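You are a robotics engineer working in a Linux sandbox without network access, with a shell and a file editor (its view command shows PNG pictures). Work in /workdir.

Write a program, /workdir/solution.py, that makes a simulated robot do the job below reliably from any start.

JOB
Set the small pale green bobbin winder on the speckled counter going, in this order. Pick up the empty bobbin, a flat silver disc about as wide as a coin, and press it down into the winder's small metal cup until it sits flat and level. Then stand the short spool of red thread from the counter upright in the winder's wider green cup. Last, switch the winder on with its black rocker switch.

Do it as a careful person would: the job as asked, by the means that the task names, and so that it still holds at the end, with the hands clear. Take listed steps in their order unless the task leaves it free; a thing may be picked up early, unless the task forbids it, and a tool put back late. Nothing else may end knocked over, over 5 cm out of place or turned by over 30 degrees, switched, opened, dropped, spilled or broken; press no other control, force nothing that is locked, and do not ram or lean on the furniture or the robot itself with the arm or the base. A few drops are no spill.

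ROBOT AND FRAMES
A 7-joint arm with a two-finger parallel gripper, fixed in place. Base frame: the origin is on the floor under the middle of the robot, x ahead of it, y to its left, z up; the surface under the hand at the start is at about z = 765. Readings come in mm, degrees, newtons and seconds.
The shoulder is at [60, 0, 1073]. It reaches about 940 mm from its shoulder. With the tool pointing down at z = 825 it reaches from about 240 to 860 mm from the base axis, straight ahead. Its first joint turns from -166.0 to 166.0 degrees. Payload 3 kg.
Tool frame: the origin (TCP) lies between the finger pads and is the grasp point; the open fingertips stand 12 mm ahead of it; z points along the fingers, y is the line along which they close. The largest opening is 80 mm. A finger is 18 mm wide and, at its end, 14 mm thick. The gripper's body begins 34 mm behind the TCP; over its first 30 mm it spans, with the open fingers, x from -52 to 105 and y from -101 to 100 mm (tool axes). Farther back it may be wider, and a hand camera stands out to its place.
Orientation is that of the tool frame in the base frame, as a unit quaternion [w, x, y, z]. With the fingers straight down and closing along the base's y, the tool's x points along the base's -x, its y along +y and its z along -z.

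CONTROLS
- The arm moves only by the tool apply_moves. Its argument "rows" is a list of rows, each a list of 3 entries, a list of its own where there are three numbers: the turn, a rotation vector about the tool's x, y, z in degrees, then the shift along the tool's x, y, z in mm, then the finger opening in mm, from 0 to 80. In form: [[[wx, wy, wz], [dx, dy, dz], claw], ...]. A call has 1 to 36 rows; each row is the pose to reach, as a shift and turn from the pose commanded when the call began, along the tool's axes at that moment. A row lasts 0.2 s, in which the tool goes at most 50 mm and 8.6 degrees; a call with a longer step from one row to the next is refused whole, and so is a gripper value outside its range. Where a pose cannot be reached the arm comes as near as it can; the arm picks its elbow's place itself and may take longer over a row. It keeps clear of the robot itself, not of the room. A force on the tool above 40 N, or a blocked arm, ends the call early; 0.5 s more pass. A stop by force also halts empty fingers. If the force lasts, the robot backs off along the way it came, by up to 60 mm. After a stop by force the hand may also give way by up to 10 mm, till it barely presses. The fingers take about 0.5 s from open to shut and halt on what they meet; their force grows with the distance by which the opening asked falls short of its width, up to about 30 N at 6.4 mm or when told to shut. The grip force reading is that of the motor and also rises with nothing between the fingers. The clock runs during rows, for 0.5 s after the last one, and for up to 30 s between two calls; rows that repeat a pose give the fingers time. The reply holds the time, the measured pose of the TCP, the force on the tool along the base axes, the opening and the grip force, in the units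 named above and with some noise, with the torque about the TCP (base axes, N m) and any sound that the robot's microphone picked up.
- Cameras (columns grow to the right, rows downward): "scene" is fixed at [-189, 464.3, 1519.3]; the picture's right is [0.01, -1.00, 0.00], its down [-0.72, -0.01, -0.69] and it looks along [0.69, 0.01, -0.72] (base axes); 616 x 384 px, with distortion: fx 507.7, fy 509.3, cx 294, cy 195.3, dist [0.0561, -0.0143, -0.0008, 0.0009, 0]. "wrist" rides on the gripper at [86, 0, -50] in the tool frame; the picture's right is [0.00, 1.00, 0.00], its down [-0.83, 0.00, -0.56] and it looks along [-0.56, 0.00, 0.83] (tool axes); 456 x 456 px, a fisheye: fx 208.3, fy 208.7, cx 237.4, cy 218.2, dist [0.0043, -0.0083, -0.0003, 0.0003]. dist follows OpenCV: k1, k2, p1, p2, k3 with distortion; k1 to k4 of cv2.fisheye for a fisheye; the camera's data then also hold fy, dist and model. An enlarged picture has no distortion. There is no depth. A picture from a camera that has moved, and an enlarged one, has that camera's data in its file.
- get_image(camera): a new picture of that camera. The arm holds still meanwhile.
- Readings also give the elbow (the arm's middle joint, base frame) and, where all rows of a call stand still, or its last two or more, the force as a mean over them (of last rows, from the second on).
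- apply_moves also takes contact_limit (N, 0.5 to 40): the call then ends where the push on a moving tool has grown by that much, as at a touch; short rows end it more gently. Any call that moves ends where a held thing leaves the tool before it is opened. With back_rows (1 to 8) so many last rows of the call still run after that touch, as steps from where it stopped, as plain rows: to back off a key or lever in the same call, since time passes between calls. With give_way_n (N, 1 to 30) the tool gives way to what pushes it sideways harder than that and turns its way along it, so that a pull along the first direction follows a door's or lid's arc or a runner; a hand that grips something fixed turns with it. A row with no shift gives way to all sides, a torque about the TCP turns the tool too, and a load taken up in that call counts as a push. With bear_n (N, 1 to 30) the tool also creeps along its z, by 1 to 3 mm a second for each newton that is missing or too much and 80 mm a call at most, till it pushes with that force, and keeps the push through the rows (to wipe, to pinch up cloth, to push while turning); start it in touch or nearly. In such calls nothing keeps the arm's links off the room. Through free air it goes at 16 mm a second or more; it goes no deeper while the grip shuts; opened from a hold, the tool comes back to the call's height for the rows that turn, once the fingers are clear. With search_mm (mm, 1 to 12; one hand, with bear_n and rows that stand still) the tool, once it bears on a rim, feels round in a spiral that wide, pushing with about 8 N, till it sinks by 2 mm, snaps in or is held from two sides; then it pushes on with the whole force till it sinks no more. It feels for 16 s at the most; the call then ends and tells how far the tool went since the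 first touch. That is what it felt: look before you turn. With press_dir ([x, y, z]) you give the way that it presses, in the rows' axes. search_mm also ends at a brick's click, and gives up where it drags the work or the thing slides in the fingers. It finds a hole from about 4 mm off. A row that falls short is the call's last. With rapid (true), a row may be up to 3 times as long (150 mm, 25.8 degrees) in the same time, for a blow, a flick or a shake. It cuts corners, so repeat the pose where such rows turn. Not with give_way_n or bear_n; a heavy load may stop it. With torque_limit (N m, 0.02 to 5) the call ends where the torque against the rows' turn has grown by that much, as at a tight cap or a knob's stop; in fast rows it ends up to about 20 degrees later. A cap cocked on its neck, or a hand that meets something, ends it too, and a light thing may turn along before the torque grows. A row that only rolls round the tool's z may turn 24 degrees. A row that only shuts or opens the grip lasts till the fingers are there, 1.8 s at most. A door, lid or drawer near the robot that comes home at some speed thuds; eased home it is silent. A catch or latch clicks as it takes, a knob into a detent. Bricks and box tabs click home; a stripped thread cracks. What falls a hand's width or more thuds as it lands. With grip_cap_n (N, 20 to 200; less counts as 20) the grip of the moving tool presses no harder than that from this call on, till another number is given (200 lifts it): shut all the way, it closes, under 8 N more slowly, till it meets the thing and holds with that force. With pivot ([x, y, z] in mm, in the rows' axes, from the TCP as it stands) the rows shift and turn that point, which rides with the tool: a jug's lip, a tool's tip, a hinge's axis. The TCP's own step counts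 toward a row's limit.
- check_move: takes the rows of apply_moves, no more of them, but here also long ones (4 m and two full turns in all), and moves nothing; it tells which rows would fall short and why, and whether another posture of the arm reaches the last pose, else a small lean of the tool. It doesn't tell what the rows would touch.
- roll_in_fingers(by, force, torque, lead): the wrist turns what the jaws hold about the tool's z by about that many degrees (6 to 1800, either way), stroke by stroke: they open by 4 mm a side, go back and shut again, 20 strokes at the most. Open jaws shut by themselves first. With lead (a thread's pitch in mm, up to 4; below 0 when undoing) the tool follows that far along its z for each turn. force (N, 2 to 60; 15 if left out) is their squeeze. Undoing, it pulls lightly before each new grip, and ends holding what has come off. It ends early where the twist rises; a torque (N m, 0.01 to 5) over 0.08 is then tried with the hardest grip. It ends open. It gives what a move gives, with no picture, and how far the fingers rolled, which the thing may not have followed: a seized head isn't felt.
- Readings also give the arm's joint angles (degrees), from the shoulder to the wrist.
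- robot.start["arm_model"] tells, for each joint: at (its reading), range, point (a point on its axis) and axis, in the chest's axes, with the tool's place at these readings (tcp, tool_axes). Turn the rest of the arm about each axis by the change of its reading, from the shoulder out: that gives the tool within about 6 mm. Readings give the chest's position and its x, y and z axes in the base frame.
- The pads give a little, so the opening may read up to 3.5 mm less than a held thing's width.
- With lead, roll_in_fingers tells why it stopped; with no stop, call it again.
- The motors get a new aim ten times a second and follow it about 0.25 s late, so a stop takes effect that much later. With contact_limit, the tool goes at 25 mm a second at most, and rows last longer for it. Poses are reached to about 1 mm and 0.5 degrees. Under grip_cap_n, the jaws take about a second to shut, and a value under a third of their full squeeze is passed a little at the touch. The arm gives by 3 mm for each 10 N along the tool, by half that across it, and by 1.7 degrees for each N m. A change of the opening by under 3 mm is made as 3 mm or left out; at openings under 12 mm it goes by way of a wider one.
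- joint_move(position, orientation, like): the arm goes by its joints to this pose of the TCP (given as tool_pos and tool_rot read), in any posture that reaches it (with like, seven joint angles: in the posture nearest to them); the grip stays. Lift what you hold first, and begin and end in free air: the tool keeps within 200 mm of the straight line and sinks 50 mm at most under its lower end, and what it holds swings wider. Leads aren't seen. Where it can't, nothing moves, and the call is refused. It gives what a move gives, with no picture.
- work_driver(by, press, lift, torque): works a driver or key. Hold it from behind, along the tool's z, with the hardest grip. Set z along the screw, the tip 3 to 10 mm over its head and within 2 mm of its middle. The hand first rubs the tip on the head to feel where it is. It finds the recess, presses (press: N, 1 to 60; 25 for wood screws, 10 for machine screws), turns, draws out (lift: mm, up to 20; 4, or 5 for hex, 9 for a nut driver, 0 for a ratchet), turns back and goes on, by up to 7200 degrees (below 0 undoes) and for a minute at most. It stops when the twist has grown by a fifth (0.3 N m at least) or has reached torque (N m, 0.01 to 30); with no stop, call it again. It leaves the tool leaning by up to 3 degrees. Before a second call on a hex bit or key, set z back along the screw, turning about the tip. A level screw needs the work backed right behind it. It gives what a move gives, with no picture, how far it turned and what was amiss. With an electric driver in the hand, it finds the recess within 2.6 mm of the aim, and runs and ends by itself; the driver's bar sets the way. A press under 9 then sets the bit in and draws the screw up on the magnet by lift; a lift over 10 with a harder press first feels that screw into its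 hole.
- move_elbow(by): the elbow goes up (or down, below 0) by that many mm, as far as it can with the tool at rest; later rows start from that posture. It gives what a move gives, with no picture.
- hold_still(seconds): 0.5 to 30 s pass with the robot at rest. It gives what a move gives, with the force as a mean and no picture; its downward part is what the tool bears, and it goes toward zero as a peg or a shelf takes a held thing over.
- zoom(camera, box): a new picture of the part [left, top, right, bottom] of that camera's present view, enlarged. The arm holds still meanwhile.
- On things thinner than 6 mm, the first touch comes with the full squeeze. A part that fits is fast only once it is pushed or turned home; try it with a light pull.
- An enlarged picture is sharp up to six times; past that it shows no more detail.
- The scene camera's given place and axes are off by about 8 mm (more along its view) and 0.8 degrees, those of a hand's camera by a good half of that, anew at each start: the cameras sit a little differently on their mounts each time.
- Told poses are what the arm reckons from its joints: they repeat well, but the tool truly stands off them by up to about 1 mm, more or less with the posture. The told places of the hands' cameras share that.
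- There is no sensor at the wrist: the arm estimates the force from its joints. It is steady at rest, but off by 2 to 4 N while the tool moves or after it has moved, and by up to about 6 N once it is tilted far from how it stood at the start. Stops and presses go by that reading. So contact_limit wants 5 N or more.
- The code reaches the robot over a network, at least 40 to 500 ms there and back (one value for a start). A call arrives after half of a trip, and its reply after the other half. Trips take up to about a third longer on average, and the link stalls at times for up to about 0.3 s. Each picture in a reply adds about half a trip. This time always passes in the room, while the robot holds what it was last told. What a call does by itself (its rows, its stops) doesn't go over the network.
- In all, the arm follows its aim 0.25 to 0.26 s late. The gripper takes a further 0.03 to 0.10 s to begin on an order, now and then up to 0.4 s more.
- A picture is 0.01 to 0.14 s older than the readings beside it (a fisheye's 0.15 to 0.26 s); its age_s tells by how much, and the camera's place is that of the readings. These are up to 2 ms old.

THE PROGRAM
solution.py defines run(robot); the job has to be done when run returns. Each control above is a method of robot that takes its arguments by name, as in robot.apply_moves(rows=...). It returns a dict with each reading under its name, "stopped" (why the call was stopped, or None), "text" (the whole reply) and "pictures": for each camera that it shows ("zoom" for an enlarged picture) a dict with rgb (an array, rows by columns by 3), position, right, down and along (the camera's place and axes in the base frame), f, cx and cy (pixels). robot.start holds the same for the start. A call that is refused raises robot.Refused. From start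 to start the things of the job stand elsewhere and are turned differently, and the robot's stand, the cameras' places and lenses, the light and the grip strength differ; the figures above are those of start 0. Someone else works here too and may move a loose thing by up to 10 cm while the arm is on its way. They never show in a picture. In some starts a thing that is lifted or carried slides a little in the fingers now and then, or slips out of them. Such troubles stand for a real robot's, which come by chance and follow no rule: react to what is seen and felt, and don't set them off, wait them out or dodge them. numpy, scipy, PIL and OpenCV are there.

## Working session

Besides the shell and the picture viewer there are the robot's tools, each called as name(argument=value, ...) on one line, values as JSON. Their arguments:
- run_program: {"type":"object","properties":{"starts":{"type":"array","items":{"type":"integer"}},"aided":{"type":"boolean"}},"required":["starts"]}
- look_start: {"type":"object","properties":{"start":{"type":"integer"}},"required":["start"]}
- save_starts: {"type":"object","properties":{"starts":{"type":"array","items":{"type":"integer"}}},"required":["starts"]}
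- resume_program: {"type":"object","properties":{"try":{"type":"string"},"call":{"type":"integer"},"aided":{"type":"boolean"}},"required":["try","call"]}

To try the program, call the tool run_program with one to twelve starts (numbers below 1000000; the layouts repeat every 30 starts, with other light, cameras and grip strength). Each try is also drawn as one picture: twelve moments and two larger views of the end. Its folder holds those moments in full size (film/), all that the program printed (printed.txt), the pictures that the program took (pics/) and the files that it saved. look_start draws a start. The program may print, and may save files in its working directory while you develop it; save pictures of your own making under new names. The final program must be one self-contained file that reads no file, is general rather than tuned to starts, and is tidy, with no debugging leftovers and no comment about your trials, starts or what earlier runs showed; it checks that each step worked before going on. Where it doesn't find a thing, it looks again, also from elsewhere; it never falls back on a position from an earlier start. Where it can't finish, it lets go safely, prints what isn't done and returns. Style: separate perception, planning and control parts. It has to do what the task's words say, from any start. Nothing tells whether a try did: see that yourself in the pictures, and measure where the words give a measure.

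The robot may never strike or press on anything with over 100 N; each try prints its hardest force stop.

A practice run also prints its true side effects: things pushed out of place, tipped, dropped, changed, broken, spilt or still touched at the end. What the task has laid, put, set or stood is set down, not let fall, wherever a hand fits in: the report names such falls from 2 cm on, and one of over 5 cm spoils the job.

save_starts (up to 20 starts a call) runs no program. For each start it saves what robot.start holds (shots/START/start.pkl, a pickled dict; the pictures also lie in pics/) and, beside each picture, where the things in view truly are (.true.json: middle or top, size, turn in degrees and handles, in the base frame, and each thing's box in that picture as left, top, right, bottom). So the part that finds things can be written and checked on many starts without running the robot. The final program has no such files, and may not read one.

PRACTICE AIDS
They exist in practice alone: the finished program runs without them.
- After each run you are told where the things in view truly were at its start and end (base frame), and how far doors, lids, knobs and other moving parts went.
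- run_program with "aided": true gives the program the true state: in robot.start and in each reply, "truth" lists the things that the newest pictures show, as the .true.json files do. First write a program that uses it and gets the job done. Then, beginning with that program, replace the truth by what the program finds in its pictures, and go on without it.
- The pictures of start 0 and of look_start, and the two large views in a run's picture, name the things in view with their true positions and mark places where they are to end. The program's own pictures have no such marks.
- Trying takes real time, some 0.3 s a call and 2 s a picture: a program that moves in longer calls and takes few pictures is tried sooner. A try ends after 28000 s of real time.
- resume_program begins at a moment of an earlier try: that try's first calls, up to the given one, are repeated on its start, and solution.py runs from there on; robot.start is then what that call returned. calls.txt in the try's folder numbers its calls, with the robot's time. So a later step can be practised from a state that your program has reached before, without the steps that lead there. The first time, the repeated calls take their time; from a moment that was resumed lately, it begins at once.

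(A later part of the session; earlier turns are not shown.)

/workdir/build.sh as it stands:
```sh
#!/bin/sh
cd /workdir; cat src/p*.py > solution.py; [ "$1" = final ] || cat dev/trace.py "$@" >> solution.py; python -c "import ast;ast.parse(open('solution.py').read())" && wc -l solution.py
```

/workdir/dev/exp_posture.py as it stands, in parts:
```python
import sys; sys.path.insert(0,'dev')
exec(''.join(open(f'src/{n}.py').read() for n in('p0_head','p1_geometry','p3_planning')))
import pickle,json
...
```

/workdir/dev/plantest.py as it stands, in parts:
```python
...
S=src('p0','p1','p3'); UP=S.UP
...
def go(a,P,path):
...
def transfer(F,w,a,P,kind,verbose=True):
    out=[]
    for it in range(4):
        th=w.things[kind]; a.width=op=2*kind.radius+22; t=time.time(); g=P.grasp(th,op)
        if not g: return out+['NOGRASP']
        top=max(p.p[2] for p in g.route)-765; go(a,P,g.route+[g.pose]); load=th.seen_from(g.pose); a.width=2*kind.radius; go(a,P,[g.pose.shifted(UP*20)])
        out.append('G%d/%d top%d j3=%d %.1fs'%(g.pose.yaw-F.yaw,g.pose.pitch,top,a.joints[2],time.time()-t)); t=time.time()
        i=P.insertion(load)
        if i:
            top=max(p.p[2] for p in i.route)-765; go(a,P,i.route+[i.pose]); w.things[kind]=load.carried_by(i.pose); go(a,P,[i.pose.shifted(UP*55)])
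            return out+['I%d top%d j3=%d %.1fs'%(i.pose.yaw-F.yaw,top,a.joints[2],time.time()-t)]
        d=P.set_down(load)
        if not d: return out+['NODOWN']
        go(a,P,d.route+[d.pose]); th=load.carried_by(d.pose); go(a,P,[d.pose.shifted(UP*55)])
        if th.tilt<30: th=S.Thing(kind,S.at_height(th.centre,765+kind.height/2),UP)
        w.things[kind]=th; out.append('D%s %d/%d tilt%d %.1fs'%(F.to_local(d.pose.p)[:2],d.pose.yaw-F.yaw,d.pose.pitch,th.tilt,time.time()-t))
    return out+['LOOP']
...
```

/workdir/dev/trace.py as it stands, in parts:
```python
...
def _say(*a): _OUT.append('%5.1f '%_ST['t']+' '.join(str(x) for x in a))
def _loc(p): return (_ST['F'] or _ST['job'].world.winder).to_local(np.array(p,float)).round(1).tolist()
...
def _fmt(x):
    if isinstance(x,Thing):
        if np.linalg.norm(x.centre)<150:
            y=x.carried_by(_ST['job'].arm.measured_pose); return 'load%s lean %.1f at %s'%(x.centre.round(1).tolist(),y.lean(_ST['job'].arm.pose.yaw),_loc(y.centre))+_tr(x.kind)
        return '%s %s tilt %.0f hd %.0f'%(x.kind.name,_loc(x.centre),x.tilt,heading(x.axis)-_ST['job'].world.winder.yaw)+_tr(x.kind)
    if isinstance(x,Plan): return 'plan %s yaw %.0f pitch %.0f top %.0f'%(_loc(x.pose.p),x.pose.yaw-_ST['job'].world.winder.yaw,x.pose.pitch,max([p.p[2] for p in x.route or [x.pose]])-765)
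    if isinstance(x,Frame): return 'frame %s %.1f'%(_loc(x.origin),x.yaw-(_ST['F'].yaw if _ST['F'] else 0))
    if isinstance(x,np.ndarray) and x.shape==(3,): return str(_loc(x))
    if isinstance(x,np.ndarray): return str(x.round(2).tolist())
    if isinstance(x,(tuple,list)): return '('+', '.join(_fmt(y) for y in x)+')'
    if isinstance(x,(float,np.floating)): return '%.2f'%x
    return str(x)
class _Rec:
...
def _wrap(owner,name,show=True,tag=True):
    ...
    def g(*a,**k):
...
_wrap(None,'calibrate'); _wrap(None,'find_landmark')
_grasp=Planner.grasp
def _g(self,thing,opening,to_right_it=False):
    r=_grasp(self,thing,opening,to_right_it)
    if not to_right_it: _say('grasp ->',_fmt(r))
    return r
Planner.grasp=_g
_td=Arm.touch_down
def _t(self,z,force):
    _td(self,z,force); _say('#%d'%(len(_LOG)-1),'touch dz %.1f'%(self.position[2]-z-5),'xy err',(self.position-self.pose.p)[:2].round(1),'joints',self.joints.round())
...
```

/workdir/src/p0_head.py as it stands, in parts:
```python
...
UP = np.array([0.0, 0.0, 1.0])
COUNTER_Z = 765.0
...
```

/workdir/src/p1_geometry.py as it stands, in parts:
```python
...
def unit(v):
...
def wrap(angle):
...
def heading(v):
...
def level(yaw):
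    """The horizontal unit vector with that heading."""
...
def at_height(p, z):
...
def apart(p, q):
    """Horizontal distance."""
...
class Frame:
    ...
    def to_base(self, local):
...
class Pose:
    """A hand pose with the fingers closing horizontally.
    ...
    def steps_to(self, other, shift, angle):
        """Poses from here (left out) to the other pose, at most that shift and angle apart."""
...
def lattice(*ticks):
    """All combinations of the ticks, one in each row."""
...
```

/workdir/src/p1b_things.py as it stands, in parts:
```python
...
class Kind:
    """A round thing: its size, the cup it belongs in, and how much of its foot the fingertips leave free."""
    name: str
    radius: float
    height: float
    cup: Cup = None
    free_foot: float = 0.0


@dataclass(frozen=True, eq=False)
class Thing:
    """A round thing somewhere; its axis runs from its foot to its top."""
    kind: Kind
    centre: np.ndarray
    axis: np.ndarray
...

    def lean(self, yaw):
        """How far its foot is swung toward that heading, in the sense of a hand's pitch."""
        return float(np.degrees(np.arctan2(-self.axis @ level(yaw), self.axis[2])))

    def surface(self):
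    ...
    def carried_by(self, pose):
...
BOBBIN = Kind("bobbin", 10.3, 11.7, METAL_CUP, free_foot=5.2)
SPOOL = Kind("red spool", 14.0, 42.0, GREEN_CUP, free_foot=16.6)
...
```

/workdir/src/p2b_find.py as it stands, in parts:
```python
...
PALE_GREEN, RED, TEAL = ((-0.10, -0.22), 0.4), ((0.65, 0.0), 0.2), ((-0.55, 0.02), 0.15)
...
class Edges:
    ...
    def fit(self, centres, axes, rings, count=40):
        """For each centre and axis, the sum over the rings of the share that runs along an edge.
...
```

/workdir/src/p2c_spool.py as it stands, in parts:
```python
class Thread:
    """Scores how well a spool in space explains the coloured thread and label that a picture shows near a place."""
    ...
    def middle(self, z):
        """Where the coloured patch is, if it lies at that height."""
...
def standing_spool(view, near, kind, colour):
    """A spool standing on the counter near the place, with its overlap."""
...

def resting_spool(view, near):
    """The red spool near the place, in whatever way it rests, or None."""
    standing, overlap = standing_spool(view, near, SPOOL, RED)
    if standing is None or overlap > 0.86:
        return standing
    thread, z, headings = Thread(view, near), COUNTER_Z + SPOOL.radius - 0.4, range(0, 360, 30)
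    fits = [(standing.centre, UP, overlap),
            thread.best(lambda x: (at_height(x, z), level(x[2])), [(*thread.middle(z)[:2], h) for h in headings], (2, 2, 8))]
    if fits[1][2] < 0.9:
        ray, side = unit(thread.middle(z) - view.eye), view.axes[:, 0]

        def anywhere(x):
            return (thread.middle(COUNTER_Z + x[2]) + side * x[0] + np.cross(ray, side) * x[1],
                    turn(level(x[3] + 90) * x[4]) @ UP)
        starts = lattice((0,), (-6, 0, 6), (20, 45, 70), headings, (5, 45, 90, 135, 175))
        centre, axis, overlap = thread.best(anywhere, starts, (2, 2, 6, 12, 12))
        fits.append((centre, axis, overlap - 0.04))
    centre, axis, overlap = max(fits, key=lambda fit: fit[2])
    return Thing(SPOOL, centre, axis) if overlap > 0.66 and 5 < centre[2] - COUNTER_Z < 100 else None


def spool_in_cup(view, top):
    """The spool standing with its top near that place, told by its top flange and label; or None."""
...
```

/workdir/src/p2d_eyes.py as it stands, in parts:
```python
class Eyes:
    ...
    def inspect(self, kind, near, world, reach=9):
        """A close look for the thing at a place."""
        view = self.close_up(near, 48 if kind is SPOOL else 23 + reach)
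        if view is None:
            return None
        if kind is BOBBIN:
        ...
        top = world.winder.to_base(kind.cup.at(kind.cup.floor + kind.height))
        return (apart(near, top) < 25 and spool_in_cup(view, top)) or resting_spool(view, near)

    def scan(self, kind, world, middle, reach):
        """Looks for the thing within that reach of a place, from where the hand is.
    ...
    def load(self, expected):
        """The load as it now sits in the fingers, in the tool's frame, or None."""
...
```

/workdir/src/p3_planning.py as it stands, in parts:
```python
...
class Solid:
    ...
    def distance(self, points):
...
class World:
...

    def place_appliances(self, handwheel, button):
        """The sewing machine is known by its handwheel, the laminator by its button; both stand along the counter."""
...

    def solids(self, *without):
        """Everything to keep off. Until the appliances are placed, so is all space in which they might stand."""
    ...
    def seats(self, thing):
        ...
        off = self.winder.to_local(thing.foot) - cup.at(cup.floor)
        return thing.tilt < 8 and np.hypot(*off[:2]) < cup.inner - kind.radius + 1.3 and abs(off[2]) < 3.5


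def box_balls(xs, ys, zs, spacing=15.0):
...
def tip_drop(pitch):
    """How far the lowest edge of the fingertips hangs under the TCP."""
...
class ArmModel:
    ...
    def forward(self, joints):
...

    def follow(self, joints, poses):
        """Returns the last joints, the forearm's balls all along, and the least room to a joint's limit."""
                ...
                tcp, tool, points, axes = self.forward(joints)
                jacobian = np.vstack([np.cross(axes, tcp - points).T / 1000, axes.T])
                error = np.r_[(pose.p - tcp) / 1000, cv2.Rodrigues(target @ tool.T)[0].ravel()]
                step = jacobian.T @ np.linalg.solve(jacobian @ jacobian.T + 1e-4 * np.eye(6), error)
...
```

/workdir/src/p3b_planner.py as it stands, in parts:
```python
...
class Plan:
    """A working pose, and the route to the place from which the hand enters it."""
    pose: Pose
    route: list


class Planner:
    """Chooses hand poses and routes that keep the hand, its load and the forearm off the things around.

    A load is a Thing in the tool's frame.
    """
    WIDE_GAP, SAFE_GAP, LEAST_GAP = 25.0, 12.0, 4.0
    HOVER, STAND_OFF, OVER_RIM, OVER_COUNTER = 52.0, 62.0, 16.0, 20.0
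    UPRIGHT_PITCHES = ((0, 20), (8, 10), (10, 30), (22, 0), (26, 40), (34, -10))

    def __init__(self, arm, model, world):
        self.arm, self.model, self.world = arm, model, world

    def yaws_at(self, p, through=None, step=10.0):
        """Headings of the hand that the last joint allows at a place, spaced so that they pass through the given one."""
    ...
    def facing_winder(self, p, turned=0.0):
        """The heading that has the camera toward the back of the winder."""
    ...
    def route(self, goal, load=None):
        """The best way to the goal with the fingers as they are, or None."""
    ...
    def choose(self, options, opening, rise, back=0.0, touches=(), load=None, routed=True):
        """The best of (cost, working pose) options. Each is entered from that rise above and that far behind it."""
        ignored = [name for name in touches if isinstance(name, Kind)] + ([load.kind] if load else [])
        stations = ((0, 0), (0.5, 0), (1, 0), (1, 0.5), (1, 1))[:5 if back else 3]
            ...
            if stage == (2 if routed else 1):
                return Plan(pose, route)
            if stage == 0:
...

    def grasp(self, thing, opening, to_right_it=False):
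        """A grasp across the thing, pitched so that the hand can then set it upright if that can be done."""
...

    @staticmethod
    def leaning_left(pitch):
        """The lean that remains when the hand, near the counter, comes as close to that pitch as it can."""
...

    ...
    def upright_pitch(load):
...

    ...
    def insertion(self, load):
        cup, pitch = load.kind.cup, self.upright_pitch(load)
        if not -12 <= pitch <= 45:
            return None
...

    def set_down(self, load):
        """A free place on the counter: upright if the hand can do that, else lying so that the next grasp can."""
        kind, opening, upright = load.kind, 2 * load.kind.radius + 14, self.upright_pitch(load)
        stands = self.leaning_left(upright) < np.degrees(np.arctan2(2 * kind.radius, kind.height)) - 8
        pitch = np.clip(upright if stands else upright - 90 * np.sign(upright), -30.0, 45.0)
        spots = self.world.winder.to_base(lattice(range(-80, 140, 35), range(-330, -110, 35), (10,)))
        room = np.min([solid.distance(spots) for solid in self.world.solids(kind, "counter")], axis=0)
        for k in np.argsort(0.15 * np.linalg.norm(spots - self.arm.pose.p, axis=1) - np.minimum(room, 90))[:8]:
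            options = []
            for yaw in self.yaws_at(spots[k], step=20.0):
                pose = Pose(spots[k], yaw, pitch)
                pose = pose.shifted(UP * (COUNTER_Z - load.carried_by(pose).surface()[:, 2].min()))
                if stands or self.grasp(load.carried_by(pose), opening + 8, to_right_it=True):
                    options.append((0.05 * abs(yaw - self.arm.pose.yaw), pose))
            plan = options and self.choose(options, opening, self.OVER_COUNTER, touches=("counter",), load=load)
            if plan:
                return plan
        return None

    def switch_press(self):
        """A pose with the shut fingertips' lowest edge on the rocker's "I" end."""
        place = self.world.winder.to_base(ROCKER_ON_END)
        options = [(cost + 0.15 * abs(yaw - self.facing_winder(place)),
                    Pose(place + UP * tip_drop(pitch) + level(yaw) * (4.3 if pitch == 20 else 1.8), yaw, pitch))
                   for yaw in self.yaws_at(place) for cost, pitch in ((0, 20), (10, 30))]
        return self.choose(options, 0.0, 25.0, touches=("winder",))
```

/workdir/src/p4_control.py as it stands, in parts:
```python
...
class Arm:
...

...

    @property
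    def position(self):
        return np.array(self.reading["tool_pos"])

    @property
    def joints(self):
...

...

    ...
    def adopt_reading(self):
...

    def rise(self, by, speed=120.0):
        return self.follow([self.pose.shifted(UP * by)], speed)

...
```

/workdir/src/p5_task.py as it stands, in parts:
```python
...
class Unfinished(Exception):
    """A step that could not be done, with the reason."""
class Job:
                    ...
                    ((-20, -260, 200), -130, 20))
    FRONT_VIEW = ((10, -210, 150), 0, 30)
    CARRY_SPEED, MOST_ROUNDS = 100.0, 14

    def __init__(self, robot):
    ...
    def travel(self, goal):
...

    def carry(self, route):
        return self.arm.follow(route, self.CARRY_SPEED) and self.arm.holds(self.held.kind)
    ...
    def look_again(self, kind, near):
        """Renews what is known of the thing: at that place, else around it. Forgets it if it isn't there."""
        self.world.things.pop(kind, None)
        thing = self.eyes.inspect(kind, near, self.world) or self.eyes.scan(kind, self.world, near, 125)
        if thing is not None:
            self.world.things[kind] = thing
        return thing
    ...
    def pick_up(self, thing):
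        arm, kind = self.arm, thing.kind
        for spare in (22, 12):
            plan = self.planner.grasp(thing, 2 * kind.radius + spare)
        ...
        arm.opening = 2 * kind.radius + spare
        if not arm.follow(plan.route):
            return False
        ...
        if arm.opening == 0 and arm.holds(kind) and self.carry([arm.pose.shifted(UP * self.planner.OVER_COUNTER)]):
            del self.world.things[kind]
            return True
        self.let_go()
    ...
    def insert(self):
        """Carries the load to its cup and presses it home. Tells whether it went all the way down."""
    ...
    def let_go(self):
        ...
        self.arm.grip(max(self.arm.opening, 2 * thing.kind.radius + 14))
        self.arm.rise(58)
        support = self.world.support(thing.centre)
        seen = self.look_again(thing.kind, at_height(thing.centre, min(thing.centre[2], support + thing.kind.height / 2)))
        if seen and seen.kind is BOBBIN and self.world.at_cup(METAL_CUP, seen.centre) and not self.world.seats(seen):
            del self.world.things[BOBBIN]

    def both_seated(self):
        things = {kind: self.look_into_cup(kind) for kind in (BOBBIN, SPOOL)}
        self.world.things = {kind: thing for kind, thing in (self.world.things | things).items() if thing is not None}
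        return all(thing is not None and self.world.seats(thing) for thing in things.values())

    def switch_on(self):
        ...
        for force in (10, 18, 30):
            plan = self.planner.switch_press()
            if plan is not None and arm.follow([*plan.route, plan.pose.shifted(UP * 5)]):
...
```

```bash
cd /workdir && cat > dev/sub.py <<'EOF'
def sub(p,old,new):
    p='src/'+p+'.py' if '/' not in p else p
    s=open(p).read(); assert s.count(old)==1,(p,old,s.count(old)); open(p,'w').write(s.replace(old,new))
def between(p,a,b,new):
    p='src/'+p+'.py' if '/' not in p else p
    s=open(p).read(); assert s.count(a)==1,(p,a,s.count(a)); i=s.index(a); j=s.index(b,i) if b else len(s); open(p,'w').write(s[:i]+new+s[j:])
EOF
python - <<'EOF'
import sys; sys.path.insert(0,'dev')
from sub import *
# --- things
sub('p1b_things','''    def lean(self, yaw):''','''    @property
    def lowest(self):
        return float(self.surface()[:, 2].min())

    def lean(self, yaw):''')
sub('p1b_things','''    free_foot: float = 0.0

''','''    free_foot: float = 0.0

    @property
    def safe_lean(self):
        """From this lean it still settles on its foot when it is let go."""
        return float(np.degrees(np.arctan2(2 * self.radius, self.height))) - 10.0

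''')
# --- arm model
sub('p3_planning','''    def follow(self, joints, poses):''','''    def jacobian(self, tcp, points, axes):
        return np.vstack([np.cross(axes, tcp - points).T / 1000, axes.T])

    def swung(self, joints, pose, third):
        """The posture for the same pose with the elbow swung round until the third joint has that angle."""
        for _ in range(60):
            tcp, _, points, axes = self.forward(joints)
            idle = np.linalg.svd(self.jacobian(tcp, points, axes))[2][-1]
            step = np.clip((third - joints[2]) / (idle[2] + 1e-9), -4.0, 4.0)
            joints = self.follow(joints + idle * step, [pose])[0]
        return joints

    def follow(self, joints, poses):''')
sub('p3_planning','''                jacobian = np.vstack([np.cross(axes, tcp - points).T / 1000, axes.T])
''','''                jacobian = self.jacobian(tcp, points, axes)
''')
sub('p3_planning','''    def jacobian(self, tcp, points, axes):''','''    @staticmethod
    def jacobian(tcp, points, axes):''')
# --- planner
sub('p3b_planner','''    pose: Pose
    route: list

''','''    pose: Pose
    route: list
    opening: float
    cost: float


@dataclass(frozen=True, eq=False)
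class Stance:
    """How the arm might stand, to plan from there."""
    pose: Pose
    joints: np.ndarray
    width: float

''')
sub('p3b_planner','''    UPRIGHT_PITCHES = ((0, 20), (8, 10), (10, 30), (22, 0), (26, 40), (34, -10))
''','''    EASY_PITCH, PITCHES_AT_CUP = 20.0, (-12.0, 45.0)
''')
sub('p3b_planner','return Plan(pose, route)','return Plan(pose, route, opening, cost + 10)')
between('p3b_planner','    def grasp(self','    @staticmethod\n    def upright_pitch','''    def elbow_swing(self, hub, make_plan, cost):
        """Joint angles at the hub with the elbow swung aside so that make_plan gets under that cost; or None."""
        joints, best = self.model.follow(self.arm.joints, self.arm.pose.steps_to(hub, 25.0, 10.0))[0], None
        for third in (25.0, 45.0, 0.0, -30.0):
            swung = self.model.swung(joints, hub, third)
            plan = make_plan(Planner(Stance(hub, swung, self.arm.width), self.model, self.world))
            if plan is not None and plan.cost < cost:
                cost, best = plan.cost - 5.0, swung
        return best

    def grasp(self, thing):
        """A grasp across the thing; where room is short, with the fingers less open and more ways to turn the hand."""
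        for spare, step in ((22, 10), (12, 5)):
            options = self.grips_on_end(thing, step) if abs(thing.axis[2]) > 0.978 else self.grips_on_side(thing, step)
            plan = self.choose(options, 2 * thing.kind.radius + spare, self.HOVER, touches=(thing.kind, "counter"))
            if plan is not None:
                return plan
        return None

    def grips_on_end(self, thing, step):
        """Grips on a thing that stands. One that stands on its head is taken so that it can be laid over."""
        options, wanted = [], self.EASY_PITCH if thing.axis[2] > 0 else 50.0
        pitches = range(-10, 41, 10) if step == 10 else range(-20, 56, 5)
        for yaw, pitch in itertools.product(self.yaws_at(thing.centre, step=step), pitches):
            tcp = at_height(thing.centre + level(yaw) * 0.075 * pitch, thing.lowest + thing.kind.free_foot + tip_drop(pitch))
            cost = 1.1 * abs(pitch - wanted) + 0.05 * abs(yaw - self.facing_winder(tcp, -30))
            options.append((cost + 30 * (not self.PITCHES_AT_CUP[0] <= pitch <= self.PITCHES_AT_CUP[1]), Pose(tcp, yaw, pitch)))
        return options

    def grips_on_side(self, thing, step, only_righting=False):
        """Grips on a thing that lies or leans, best such that the hand can then pitch it upright."""
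        kind, options = thing.kind, []
        for yaw, pitch in itertools.product(self.yaws_at(thing.centre, heading(thing.axis), 180.0), range(-10, 51, step)):
            lean = thing.lean(yaw) if kind is SPOOL else -thing.tilt
            left = abs(pitch - lean - np.clip(pitch - lean, -30.0, 45.0))
            tcp = thing.centre + thing.axis * (10.0 if kind is SPOOL and left < kind.safe_lean else 0.0)
            pose = Pose(at_height(tcp, max(tcp[2], thing.lowest + 3.0 + tip_drop(pitch))), yaw, pitch)
            if left < kind.safe_lean:
                options.append((0.5 * left, pose))
            elif not only_righting and (kind is SPOOL or pitch < 25):
                options.append((80 + abs(pitch - 10), pose))
        return options

''')
sub('p3b_planner','if not -12 <= pitch <= 45:','if not self.PITCHES_AT_CUP[0] <= pitch <= self.PITCHES_AT_CUP[1]:')
sub('p3b_planner','''        ignored = [name for name''','''        if not options:
            return None
        ignored = [name for name''')
between('p3b_planner','    def set_down(self','    def switch_press','''    def set_down(self, load):
        """A free place on the counter: upright if the hand can do that, else lying so that the next grasp can."""
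        kind, opening, upright = load.kind, 2 * load.kind.radius + 14, self.upright_pitch(load)
        pitches = np.arange(-30.0, 46.0, 5.0)
        stands = abs(pitches - upright).min() < kind.safe_lean
        off = abs(pitches - upright) if stands else abs(abs(wrap(pitches - upright)) - 90)
        choices = [(off[k], pitches[k]) for k in np.argsort(off)[:5] if not stands or off[k] < kind.safe_lean]
        spots = self.world.winder.to_base(lattice(range(-80, 140, 35), range(-330, -110, 35), (10,)))
        room = np.min([solid.distance(spots) for solid in self.world.solids(kind, "counter")], axis=0)
        for k in np.argsort(0.15 * np.linalg.norm(spots - self.arm.pose.p, axis=1) - np.minimum(room, 90))[:8]:
            options = []
            for yaw in self.yaws_at(spots[k], step=20.0):
                if stands or self.can_be_righted(load.carried_by(Pose(spots[k], yaw, choices[0][1]))):
                    for cost, pitch in choices:
                        lowest = min(load.carried_by(Pose(np.zeros(3), yaw, pitch)).lowest, -tip_drop(pitch))
                        options.append((cost + 0.05 * abs(yaw - self.arm.pose.yaw),
                                        Pose(at_height(spots[k], COUNTER_Z - lowest), yaw, pitch)))
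            plan = self.choose(options, opening, self.OVER_COUNTER, touches=("counter",), load=load)
            if plan is not None:
                return plan
        return None

    def can_be_righted(self, thing):
        """Whether, once it lies on the counter with its present heading, a grip can stand it up."""
        lying = Thing(thing.kind, at_height(thing.centre, COUNTER_Z + thing.kind.radius), level(heading(thing.axis)))
        return self.choose(self.grips_on_side(lying, 10, only_righting=True), 2 * thing.kind.radius + 22, self.HOVER,
                           touches=(thing.kind, "counter"), routed=False) is not None

''')
# --- arm
sub('p4_control','''    def rise(self''','''    def swing_elbow(self, joints):
        """Takes the posture nearest to these joint angles; the hand comes back to where it is."""
        self.reading = self.robot.joint_move(position=self.reading["tool_pos"], orientation=self.reading["tool_rot"],
                                             like=joints.tolist())
        self.adopt_reading()

    def rise(self''')
# --- job
sub('p5_task','''    def carry(self, route):''','''    def with_good_elbow(self, make_plan):
        """A plan for the empty hand. Where there is none or only a cramped one, the elbow is first swung aside."""
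        plan, p = make_plan(self.planner), self.world.winder.to_base(self.HUB)
        hub = Pose(p, self.planner.facing_winder(p, -60), 10)
        for cramped in (30.0, np.inf, np.inf):
            if plan is not None and plan.cost < cramped:
                break
            joints = self.planner.elbow_swing(hub, make_plan, np.inf if plan is None else plan.cost - 12.0)
            if joints is None:
                break
            if self.travel(hub):
                self.arm.swing_elbow(joints)
            plan = make_plan(self.planner)
        return plan

    def carry(self, route):''')
sub('p5_task','''    FRONT_VIEW = ((10, -210, 150), 0, 30)
''','''    FRONT_VIEW = ((10, -210, 150), 0, 30)
    HUB = (35, -190, 210)
''')
between('p5_task','        for spare in (22, 12):','        if not arm.follow(plan.route):','''        plan = self.with_good_elbow(lambda planner: planner.grasp(thing))
        if plan is None:
            raise Unfinished(f"the hand does not fit at the {kind.name}")
        arm.opening = plan.opening
''')
sub('p5_task','plan = self.planner.switch_press()','plan = self.with_good_elbow(Planner.switch_press)')
between('p5_task','        self.world.things.pop(kind, None)\n        thing = self.eyes.inspect','        return thing\n\n    # ---- handling','''        thing = self.eyes.inspect(kind, near, self.world) or self.eyes.scan(kind, self.world, near, 125)
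        self.world.note(kind, thing)
''')
sub('p5_task','''        self.world.things = {kind: thing for kind, thing in (self.world.things | things).items() if thing is not None}
''','''        for kind, thing in things.items():
            self.world.note(kind, thing)
''')
sub('p5_task','''            del self.world.things[kind]
            return True''','''            self.world.note(kind, None)
            return True''')
sub('p5_task','''            del self.world.things[BOBBIN]''','''            self.world.note(BOBBIN, None)''')
sub('p5_task','''        self.arm.rise(58)
''','''        self.arm.rise(58)
        self.world.note(thing.kind, thing)
''')
sub('p3_planning','''    def place_appliances(''','''    def note(self, kind, thing):
        """Keeps where a thing is; with None, forgets it."""
        self.things.pop(kind, None)
        if thing is not None:
            self.things[kind] = thing

    def place_appliances(''')
# --- spool perception
between('p2c_spool','def resting_spool','    fits = [(standing','''def resting_spool(view, near, former_axis):
    """The red spool near the place, in whatever way it rests, or None.

    Only the label tells its ends apart. Where no end shows, it is taken to point as it formerly did.
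    """
    standing, overlap = standing_spool(view, near, SPOOL, RED)
    if standing is None:
        return None
    thread, z, headings = Thread(view, near), COUNTER_Z + SPOOL.radius - 0.4, range(0, 360, 30)
''')
between('p2c_spool','    fits = [(standing','        ray, side = unit(thread','''    fits = [(standing.centre, UP, overlap),
            thread.best(lambda x: (at_height(x, standing.centre[2]), -UP), [standing.centre[:2]], (2, 2))]
    if max(fit[2] for fit in fits) < 0.86:
        fits.append(thread.best(lambda x: (at_height(x, z), level(x[2])), [(*thread.middle(z)[:2], h) for h in headings],
                                (2, 2, 8)))
    if max(fit[2] for fit in fits) < 0.86:
''')
sub('p2c_spool','''    centre, axis, overlap = max(fits, key=lambda fit: fit[2])
    return Thing(SPOOL, centre, axis) if overlap > 0.66''','''    centre, axis, overlap = max(fits, key=lambda fit: fit[2])
    if axis @ former_axis < 0 and thread.overlap(centre, -axis) > thread.overlap(centre, axis) - 0.006:
        axis = -axis
    return Thing(SPOOL, centre, axis) if overlap > 0.66''')
sub('p2d_eyes','''        return (apart(near, top) < 25 and spool_in_cup(view, top)) or resting_spool(view, near)''',
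'''        former_axis = world.things[kind].axis if kind in world.things else UP
        return (apart(near, top) < 25 and spool_in_cup(view, top)) or resting_spool(view, near, former_axis)''')
# --- dev
between('dev/trace.py','_grasp=Planner.grasp','_td=Arm','''_grasp=Planner.grasp
def _g(self,thing):
    r=_grasp(self,thing)
    if isinstance(self.arm,Arm): _say('grasp ->',_fmt(r))
    return r
Planner.grasp=_g
_wrap(Planner,'elbow_swing')
''')
sub('dev/trace.py',"yaw %.0f pitch %.0f top %.0f'%(_loc(x.pose.p),","cost %.0f yaw %.0f pitch %.0f top %.0f'%(_loc(x.pose.p),x.cost,")
sub('dev/plantest.py',"a.width=op=2*kind.radius+22; t=time.time(); g=P.grasp(th,op)","""a.width=2*kind.radius+22; t=time.time(); g=P.grasp(th)
        if g is None or g.cost>=30:
            p=F.to_base((35,-190,210)); hub=S.Pose(p,P.facing_winder(p,-60),10); j=P.elbow_swing(hub,lambda Q:Q.grasp(th),g.cost-12 if g else np.inf)
            out.append('c%s'%(g and round(g.cost)))
            if j is not None: go(a,P,P.route(hub)); a.joints=j; g=P.grasp(th); out.append('SWING%d c%d'%(j[2],g.cost))""")
EOF
export OMP_NUM_THREADS=1; (python dev/plantest.py 0 4 9 11 12 15 > /tmp/a.txt &  python dev/plantest.py 16 17 18 20 25 > /tmp/b.txt; wait); cat /tmp/a.txt /tmp/b.txt
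```

```text
0 [-10. -77.] G450/20 top270 j3=10 0.4s I450 top85 j3=19 0.2s [-132. -183.] c63 G190/40 top120 j3=7 3.6s I460 top147 j3=6 1.2s SW 450/20 GAP 7 28
4 [-80. -72.] c57 G370/0 top270 j3=27 5.9s I450 top83 j3=42 0.5s [ 194. -374.] G420/20 top118 j3=26 0.3s I470 top104 j3=47 0.2s SW 450/20 GAP 8 15
9 [ 46. -94.] G440/20 top270 j3=3 0.3s I450 top85 j3=20 0.1s [-123. -230.] G520/30 top120 j3=34 0.6s I470 top105 j3=13 0.6s SW 450/20 GAP 18 72
11 [ -85. -207.] G470/20 top270 j3=-3 0.3s I450 top85 j3=18 0.5s [ -16. -180.] G450/20 top120 j3=-2 0.3s I470 top104 j3=31 0.1s SW 450/20 GAP 9 75
12 [ -97. -392.] G420/20 top270 j3=36 0.3s I450 top85 j3=39 0.2s [ 160. -106.] c35 G370/40 top120 j3=14 1.5s I470 top105 j3=27 0.1s SW 450/20 GAP 14 74
15 [ 155. -287.] G430/20 top270 j3=5 0.3s I450 top85 j3=30 0.1s [ 167. -385.] G430/20 top120 j3=14 0.3s I470 top104 j3=38 0.2s SW 450/20 GAP 12 83
16 [ 181. -358.] G390/20 top270 j3=40 0.4s I450 top85 j3=49 0.1s [138. -64.] G370/30 top120 j3=31 0.3s I470 top105 j3=48 0.2s SW 450/20 GAP 11 99
17 [-193. -346.] G420/20 top270 j3=10 0.3s I450 top85 j3=22 0.3s [-133. -182.] c70 G190/40 top120 j3=12 3.6s I190 top105 j3=3 0.7s SW 480/20 GAP 6 29
18 [136. -95.] c37 G350/40 top270 j3=26 1.8s I450 top86 j3=31 0.1s [ -26. -385.] G420/20 top121 j3=44 0.4s I470 top104 j3=48 0.2s SW 450/20 GAP 13 63
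20 [-68. -94.] c51 G380/0 top270 j3=6 4.6s I450 top83 j3=18 0.5s [ -3. -91.] G440/20 top118 j3=2 0.3s I470 top104 j3=24 0.4s SW 450/20 GAP 8 36
25 [-119. -353.] G420/20 top270 j3=35 0.4s I450 top85 j3=37 0.2s [ 287. -371.] G270/20 top120 j3=11 0.4s I470 top104 j3=45 0.2s SW 450/20 GAP 16 93
```

```bash
cd /workdir && cat build.sh && wc -l src/*.py && cat src/p0_head.py src/p1_geometry.py src/p1b_things.py
```

```text
#!/bin/sh
cd /workdir; cat src/p*.py > solution.py; [ "$1" = final ] || cat dev/trace.py "$@" >> solution.py; python -c "import ast;ast.parse(open('solution.py').read())" && wc -l solution.py
   19 src/p0_head.py
  100 src/p1_geometry.py
   76 src/p1b_things.py
   89 src/p2a_view.py
  131 src/p2b_find.py
  174 src/p2c_spool.py
  124 src/p2d_eyes.py
  186 src/p3_planning.py
  227 src/p3b_planner.py
   92 src/p4_control.py
  282 src/p5_task.py
 1500 total
"""Load the bobbin winder and switch it on: bobbin into the metal cup, red spool into the green cup, rocker to "I".

Parts: geometry, perception (pictures -> places), planning (places -> hand poses and routes),
control (poses -> robot calls) and the job itself.  Lengths are in mm, angles in degrees.
"""
import heapq
import itertools
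from dataclasses import dataclass, replace
from functools import cached_property

import cv2
import numpy as np
from scipy.optimize import least_squares, minimize
from scipy.spatial.transform import Rotation

UP = np.array([0.0, 0.0, 1.0])
COUNTER_Z = 765.0
FINGERTIP = 12.0


# ======================================================================================================
# Geometry
# ======================================================================================================

def unit(v):
    return v / np.linalg.norm(v, axis=-1, keepdims=True)


def wrap(angle):
    return (angle + 180.0) % 360.0 - 180.0


def heading(v):
    return float(np.degrees(np.arctan2(v[1], v[0])))


def level(yaw):
    """The horizontal unit vector with that heading."""
    return np.array([np.cos(np.radians(yaw)), np.sin(np.radians(yaw)), 0.0])


def turn(rotvec):
    return cv2.Rodrigues(np.radians(np.asarray(rotvec, float)))[0]


def at_height(p, z):
    return np.array([p[0], p[1], z], float)


def apart(p, q):
    """Horizontal distance."""
    return float(np.hypot(p[0] - q[0], p[1] - q[1]))


class Frame:
    """An upright frame whose origin lies on the counter."""

    def __init__(self, origin, yaw=0.0):
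        self.origin, self.yaw, self.axes = at_height(origin, COUNTER_Z), yaw, turn(UP * yaw)

    def to_base(self, local):
        return self.origin + np.asarray(local, float) @ self.axes.T

    def to_local(self, points):
        return (points - self.origin) @ self.axes


@dataclass(frozen=True, eq=False)
class Pose:
    """A hand pose with the fingers closing horizontally.

    yaw is the heading of the tool's x (the camera's side), not wrapped, so that it follows the last joint.
    pitch leans the fingers from straight down; above zero it lifts the camera's side.
    """
    p: np.ndarray
    yaw: float
    pitch: float = 0.0

    @property
    def axes(self):
        x = level(self.yaw)
        return np.column_stack([x, np.cross(-UP, x), -UP]) @ turn([0.0, self.pitch, 0.0])

    def shifted(self, by):
        return replace(self, p=self.p + by)

    def towards(self, other, part):
        return Pose(self.p + part * (other.p - self.p), self.yaw + part * (other.yaw - self.yaw),
                    self.pitch + part * (other.pitch - self.pitch))

    def steps_to(self, other, shift, angle):
        """Poses from here (left out) to the other pose, at most that shift and angle apart."""
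        swing = np.hypot(other.yaw - self.yaw, other.pitch - self.pitch)
        count = max(1, int(np.ceil(max(np.linalg.norm(other.p - self.p) / shift, swing / angle))))
        return [self.towards(other, k / count) for k in range(1, count + 1)]


def steps_through(poses, shift, angle):
    return [step for a, b in zip(poses, poses[1:]) for step in a.steps_to(b, shift, angle)]



def circles(centres, axes, rings, count):
    """Points on rings, given as (height along the axis, radius), round each centre: (..., ring, point, 3)."""
    across = unit(np.cross(axes, (0.81, 0.53, -0.25)))
    angles = np.linspace(0, 2 * np.pi, count, endpoint=False)
    local = np.array([np.column_stack([r * np.cos(angles), r * np.sin(angles), np.full(count, z)]) for z, r in rings])
    frames = np.stack([across, np.cross(axes, across), axes], axis=-2)
    return centres[..., None, None, :] + local @ frames[..., None, :, :]


def lattice(*ticks):
    """All combinations of the ticks, one in each row."""
    return np.stack(np.meshgrid(*ticks, indexing="ij"), axis=-1).reshape(-1, len(ticks)).astype(float)


def around(reach, step):
    count = int(round(reach / step))
    return np.arange(-count, count + 1) * step


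# ======================================================================================================
# The things of the job
# ======================================================================================================

@dataclass(frozen=True, eq=False)
class Cup:
    """A holder on the winder, in the winder's frame (x to its right, y to its back, z from the counter)."""
    x: float
    y: float
    floor: float
    rim: float
    inner: float
    outer: float

    def at(self, z):
        return np.array([self.x, self.y, z])


@dataclass(frozen=True, eq=False)
class Kind:
    """A round thing: its size, the cup it belongs in, and how much of its foot the fingertips leave free."""
    name: str
    radius: float
    height: float
    cup: Cup = None
    free_foot: float = 0.0

    @property
    def safe_lean(self):
        """From this lean it still settles on its foot when it is let go."""
        return float(np.degrees(np.arctan2(2 * self.radius, self.height))) - 10.0


@dataclass(frozen=True, eq=False)
class Thing:
    """A round thing somewhere; its axis runs from its foot to its top."""
    kind: Kind
    centre: np.ndarray
    axis: np.ndarray

    @property
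    def foot(self):
        return self.centre - self.axis * self.kind.height / 2

    @property
    def tilt(self):
        return float(np.degrees(np.arccos(np.clip(self.axis[2], -1, 1))))

    @property
    def lowest(self):
        return float(self.surface()[:, 2].min())

    def lean(self, yaw):
        """How far its foot is swung toward that heading, in the sense of a hand's pitch."""
        return float(np.degrees(np.arctan2(-self.axis @ level(yaw), self.axis[2])))

    def surface(self):
        half, radius = self.kind.height / 2, self.kind.radius
        return circles(self.centre, self.axis, [(z, radius) for z in (-half, 0, half)], 12).reshape(-1, 3)

    def seen_from(self, pose):
        return replace(self, centre=(self.centre - pose.p) @ pose.axes, axis=self.axis @ pose.axes)

    def carried_by(self, pose):
        return replace(self, centre=pose.p + pose.axes @ self.centre, axis=pose.axes @ self.axis)


METAL_CUP = Cup(38.0, 5.0, floor=46.0, rim=50.0, inner=12.5, outer=14.0)
GREEN_CUP = Cup(-35.0, 10.0, floor=43.0, rim=58.0, inner=16.0, outer=19.0)
BOBBIN = Kind("bobbin", 10.3, 11.7, METAL_CUP, free_foot=5.2)
SPOOL = Kind("red spool", 14.0, 42.0, GREEN_CUP, free_foot=16.6)
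TEAL_SPOOL = Kind("teal spool", 14.0, 42.0)
WINDER_HALF, WINDER_TOP = np.array([65.0, 45.0]), 43.0
ROCKER_ON_END, LAMP = np.array([0.0, -33.0, 52.0]), np.array([40.0, -45.0, 24.0])
```

```bash
cd /workdir && cat src/p5_task.py
```

```text
# ======================================================================================================
# The job
# ======================================================================================================

class Unfinished(Exception):
    """A step that could not be done, with the reason."""


class Job:
    """The steps of the job, each checked before the next."""
    # Places to look from, in the winder's frame: position, turn from facing the winder's back, pitch.
    HIGH_VIEWS = (((20, -270, 345), -180, 10), ((20, -250, 345), -90, 0), ((20, -210, 345), 0, 20))
    TOP_VIEW = ((22, -68, 150), 0, 20)
    LOW_VIEWS = (((20, -200, 170), -70, 10), TOP_VIEW)
    SEARCH_VIEWS = (((20, -300, 270), 0, 20), ((20, -200, 250), -170, 10), ((60, -170, 220), -80, 20),
                    ((-20, -260, 200), -130, 20))
    FRONT_VIEW = ((10, -210, 150), 0, 30)
    HUB = (35, -190, 210)
    CARRY_SPEED, MOST_ROUNDS = 100.0, 14

    def __init__(self, robot):
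        self.arm = Arm(robot)
        self.eyes = Eyes(robot, self.arm)
        self.world = World(Frame(self.arm.position))
        self.planner = Planner(self.arm, ArmModel(robot.start), self.world)
        self.held = None

    # ---- getting about

    def travel(self, goal):
        if len(self.arm.pose.steps_to(goal, 3.0, 1.0)) == 1:
            return True
        route = self.planner.route(goal)
        return route is not None and self.arm.follow(route)

    def go_look(self, place, turned, pitch):
        p = self.world.winder.to_base(place)
        return self.travel(Pose(p, self.planner.facing_winder(p, turned), pitch))

    def with_good_elbow(self, make_plan):
        """A plan for the empty hand. Where there is none or only a cramped one, the elbow is first swung aside."""
        plan, p = make_plan(self.planner), self.world.winder.to_base(self.HUB)
        hub = Pose(p, self.planner.facing_winder(p, -60), 10)
        for cramped in (30.0, np.inf, np.inf):
            if plan is not None and plan.cost < cramped:
                break
            joints = self.planner.elbow_swing(hub, make_plan, np.inf if plan is None else plan.cost - 12.0)
            if joints is None:
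                break
            if self.travel(hub):
                self.arm.swing_elbow(joints)
            plan = make_plan(self.planner)
        return plan

    def carry(self, route):
        return self.arm.follow(route, self.CARRY_SPEED) and self.arm.holds(self.held.kind)

    # ---- finding things

    def spot_winder(self):
        """The winder's frame to a few cm: from the fixed camera, else from the hand, turned in a half circle."""
        winder = self.eyes.rough_winder("scene") or self.eyes.rough_winder("wrist")
        for bearing in (0, 30, 60, -30, -60):
            if winder is None:
                self.arm.follow([Pose(at_height(level(bearing) * 430, COUNTER_Z + 345), 180.0 + bearing, 10.0)])
                winder = self.eyes.rough_winder("wrist") or self.eyes.rough_winder("scene")
        if winder is None:
            raise Unfinished("the winder is not in sight")
        return winder

    def survey(self):
        """Finds the winder and what stands around it, and calibrates the hand's camera on the way."""
        world, eyes = self.world, self.eyes
        self.arm.rise(max(0.0, COUNTER_Z + 345 - self.arm.position[2]))
        world.winder = self.spot_winder()
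        pictures = []
        for views in (self.HIGH_VIEWS, self.LOW_VIEWS):
            for view in views:
                if self.go_look(*view):
                    pictures.append(eyes.picture())
                    winder, score = find_winder(eyes.view(pictures[-1]))
                    world.winder = winder if score > 1.2 else world.winder
            eyes.mount = calibrate(pictures, world.winder)
            if eyes.mount is None:
                raise Unfinished("the hand's camera could not be calibrated")
            self.note_appliances(pictures)
        self.measure_winder()
        self.note_appliances(pictures)
        for picture in pictures:
            self.note_spools(eyes.view(picture))

    def note_appliances(self, pictures):
        views, near = [self.eyes.view(picture) for picture in pictures[2::-1]], self.world.winder.origin
        marks = [next((place for place in (find_landmark(view, *mark, near) for view in views) if place is not None), None)
                 for mark in ((PINK, 220, (1500, 16000)), (ORANGE, 95, (180, 700)))]
        self.world.place_appliances(*marks)

    def note_spools(self, view):
        for spool in self.eyes.standing_spools(view, self.world):
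            known = self.world.things.get(spool.kind)
            if known is None or apart(known.centre, spool.centre) > 12:
                self.world.things[spool.kind] = spool

    def measure_winder(self):
        for place in (self.TOP_VIEW[0], (25, -110, 140), (0, -60, 170)):
            winder = self.eyes.exact_winder() if self.go_look(place, 0, 20) else None
            if winder is not None:
                self.world.winder = winder
                return
        raise Unfinished("the winder's cups are not in sight")

    def look_into_cup(self, kind):
        """The thing if it is in or on its cup, seen from above."""
        place = self.world.winder.to_base(kind.cup.at(kind.cup.floor + kind.height / 2))
        return self.eyes.inspect(kind, place, self.world, 22) if self.go_look(*self.TOP_VIEW) else None

    def search(self, kind):
        """Looks for the thing at its cup and then all over the counter, from one place after another."""
        thing, middle = self.look_into_cup(kind), self.world.winder.to_base((20, -180, 0))
        for view in self.SEARCH_VIEWS:
            if thing is None and self.go_look(*view):
                thing = self.eyes.scan(kind, self.world, middle, 300)
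        if thing is None:
            raise Unfinished(f"the {kind.name} is not in sight")
        return thing

    def look_again(self, kind, near):
        """Renews what is known of the thing: at that place, else around it. Forgets it if it isn't there."""
        thing = self.eyes.inspect(kind, near, self.world) or self.eyes.scan(kind, self.world, near, 125)
        self.world.note(kind, thing)
        return thing

    # ---- handling things

    def load(self, kind):
        """Gets the thing into its cup, taking it up anew from wherever it is until it is seen to stand there."""
        for _ in range(self.MOST_ROUNDS):
            if kind not in self.world.things:
                self.world.things[kind] = self.search(kind)
            elif self.world.seats(self.world.things[kind]):
                return
            elif self.pick_up(self.world.things[kind]):
                if not self.insert() and self.arm.holds(kind):
                    self.set_down()
                self.let_go()
        raise Unfinished(f"the {kind.name} did not get into its cup")

    def pick_up(self, thing):
        arm, kind = self.arm, thing.kind
        plan = self.with_good_elbow(lambda planner: planner.grasp(thing))
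        if plan is None:
            raise Unfinished(f"the hand does not fit at the {kind.name}")
        arm.opening = plan.opening
        if not arm.follow(plan.route):
            return False
        self.note_spools(self.eyes.look())
        seen = self.look_again(kind, thing.centre)
        if seen is None or np.linalg.norm(seen.centre - thing.centre) > 7 or seen.axis @ thing.axis < 0.99:
            return False
        grasp = plan.pose.shifted(seen.centre - thing.centre)
        arm.follow([grasp.shifted(UP * 35), grasp], 60.0, contact_limit=8)
        if abs(arm.position[2] - grasp.p[2]) < 4:
            arm.grip(0)
        self.held = seen.seen_from(arm.measured_pose)
        if arm.opening == 0 and arm.holds(kind) and self.carry([arm.pose.shifted(UP * self.planner.OVER_COUNTER)]):
            self.world.note(kind, None)
            return True
        self.let_go()
        return False

    def check_load(self):
        """Looks at the load. Tells whether it still sits in the fingers much as it did."""
        before, now = self.held, self.eyes.load(self.held)
        self.held = now or before
        return now is not None and np.linalg.norm(now.foot - before.foot) < 4.5 and now.axis @ before.axis > 0.996

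    def insert(self):
        """Carries the load to its cup and presses it home. Tells whether it went all the way down."""
        arm, world, kind, cup = self.arm, self.world, self.held.kind, self.held.kind.cup
        depth = cup.rim - cup.floor
        self.check_load()
        for _ in range(5):
            plan = self.planner.insertion(self.held)
            if plan is None or not self.carry(plan.route):
                return False
            rim = self.eyes.cup(world.winder, cup)
            if rim is None:
                self.measure_winder()
                continue
            world.winder = Frame(world.winder.origin + rim - world.winder.to_base(cup.at(cup.rim)), world.winder.yaw)
            if not self.check_load():
                continue
            seat = self.planner.seat(self.held, plan.pose.yaw, plan.pose.pitch)
            if not self.carry([seat.shifted(UP * (depth + self.planner.OVER_RIM))]):
                return False
            if not self.check_load():
                continue
            seat = self.planner.seat(self.held, plan.pose.yaw, plan.pose.pitch)
            if not self.carry([seat.shifted(UP * (depth + 10)), seat.shifted(UP * (depth + 4))]):
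                return False
            arm.touch_down(seat.p[2] - 5, 8)
            if not arm.holds(kind) or arm.position[2] - seat.p[2] < 0.55 * depth:
                return True
            if not self.carry([seat.shifted(UP * (depth + self.planner.OVER_RIM))]):
                return False
            self.check_load()
        return False

    def set_down(self):
        """Puts the load on a free part of the counter, from where it can be taken with a better grip."""
        for _ in range(3):
            plan = self.planner.set_down(self.held)
            if plan is None or not self.carry(plan.route) or self.check_load():
                break
        self.lower_load()

    def lower_load(self):
        if self.arm.holds(self.held.kind):
            foot = min(self.held.carried_by(self.arm.pose).surface(), key=lambda point: point[2])
            clear = max(0.0, foot[2] - self.world.support(foot) - 20)
            self.arm.follow([self.arm.pose.shifted(-UP * clear)], 25.0, contact_limit=6)
            self.arm.touch_down(self.arm.pose.p[2] - (foot[2] - clear - COUNTER_Z) - 5, 6)

    def let_go(self):
        """Opens the fingers, rises clear and looks where the thing is now."""
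        thing, self.held = self.held.carried_by(self.arm.pose), None
        self.arm.grip(max(self.arm.opening, 2 * thing.kind.radius + 14))
        self.arm.rise(58)
        self.world.note(thing.kind, thing)
        support = self.world.support(thing.centre)
        seen = self.look_again(thing.kind, at_height(thing.centre, min(thing.centre[2], support + thing.kind.height / 2)))
        if seen and seen.kind is BOBBIN and self.world.at_cup(METAL_CUP, seen.centre) and not self.world.seats(seen):
            self.world.note(BOBBIN, None)

    def both_seated(self):
        things = {kind: self.look_into_cup(kind) for kind in (BOBBIN, SPOOL)}
        for kind, thing in things.items():
            self.world.note(kind, thing)
        return all(thing is not None and self.world.seats(thing) for thing in things.values())

    def switch_on(self):
        arm = self.arm
        arm.grip(0)
        for force in (10, 18, 30):
            plan = self.with_good_elbow(Planner.switch_press)
            if plan is not None and arm.follow([*plan.route, plan.pose.shifted(UP * 5)]):
                arm.touch_down(plan.pose.p[2] - 4 - force / 2.5, force)
                arm.rise(35)
            if self.go_look(*self.FRONT_VIEW) and self.eyes.lamp(self.world.winder):
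                return
        raise Unfinished("the winder's lamp did not light")

    def withdraw(self):
        """Sets down what is still in the hand and takes the hand clear."""
        if self.held is not None:
            self.set_down()
            self.let_go()
        self.go_look(*self.SEARCH_VIEWS[0])


def run(robot):
    job = Job(robot)
    to_do = ["seat the bobbin in the metal cup", "stand the red spool in the green cup", "switch the winder on"]
    done = 0
    try:
        job.survey()
        for _ in range(3):
            for done, kind in enumerate((BOBBIN, SPOOL)):
                job.load(kind)
            if job.both_seated():
                break
        else:
            done = 0
            raise Unfinished("bobbin and spool do not both stay in their cups")
        done = 2
        job.switch_on()
        print("Done: the bobbin and the spool are in their cups and the winder runs.")
    except (Unfinished, robot.Refused) as reason:
        job.withdraw()
        print(f"Stopped because {reason}. Not done: {'; '.join(to_do[done:])}.")
```

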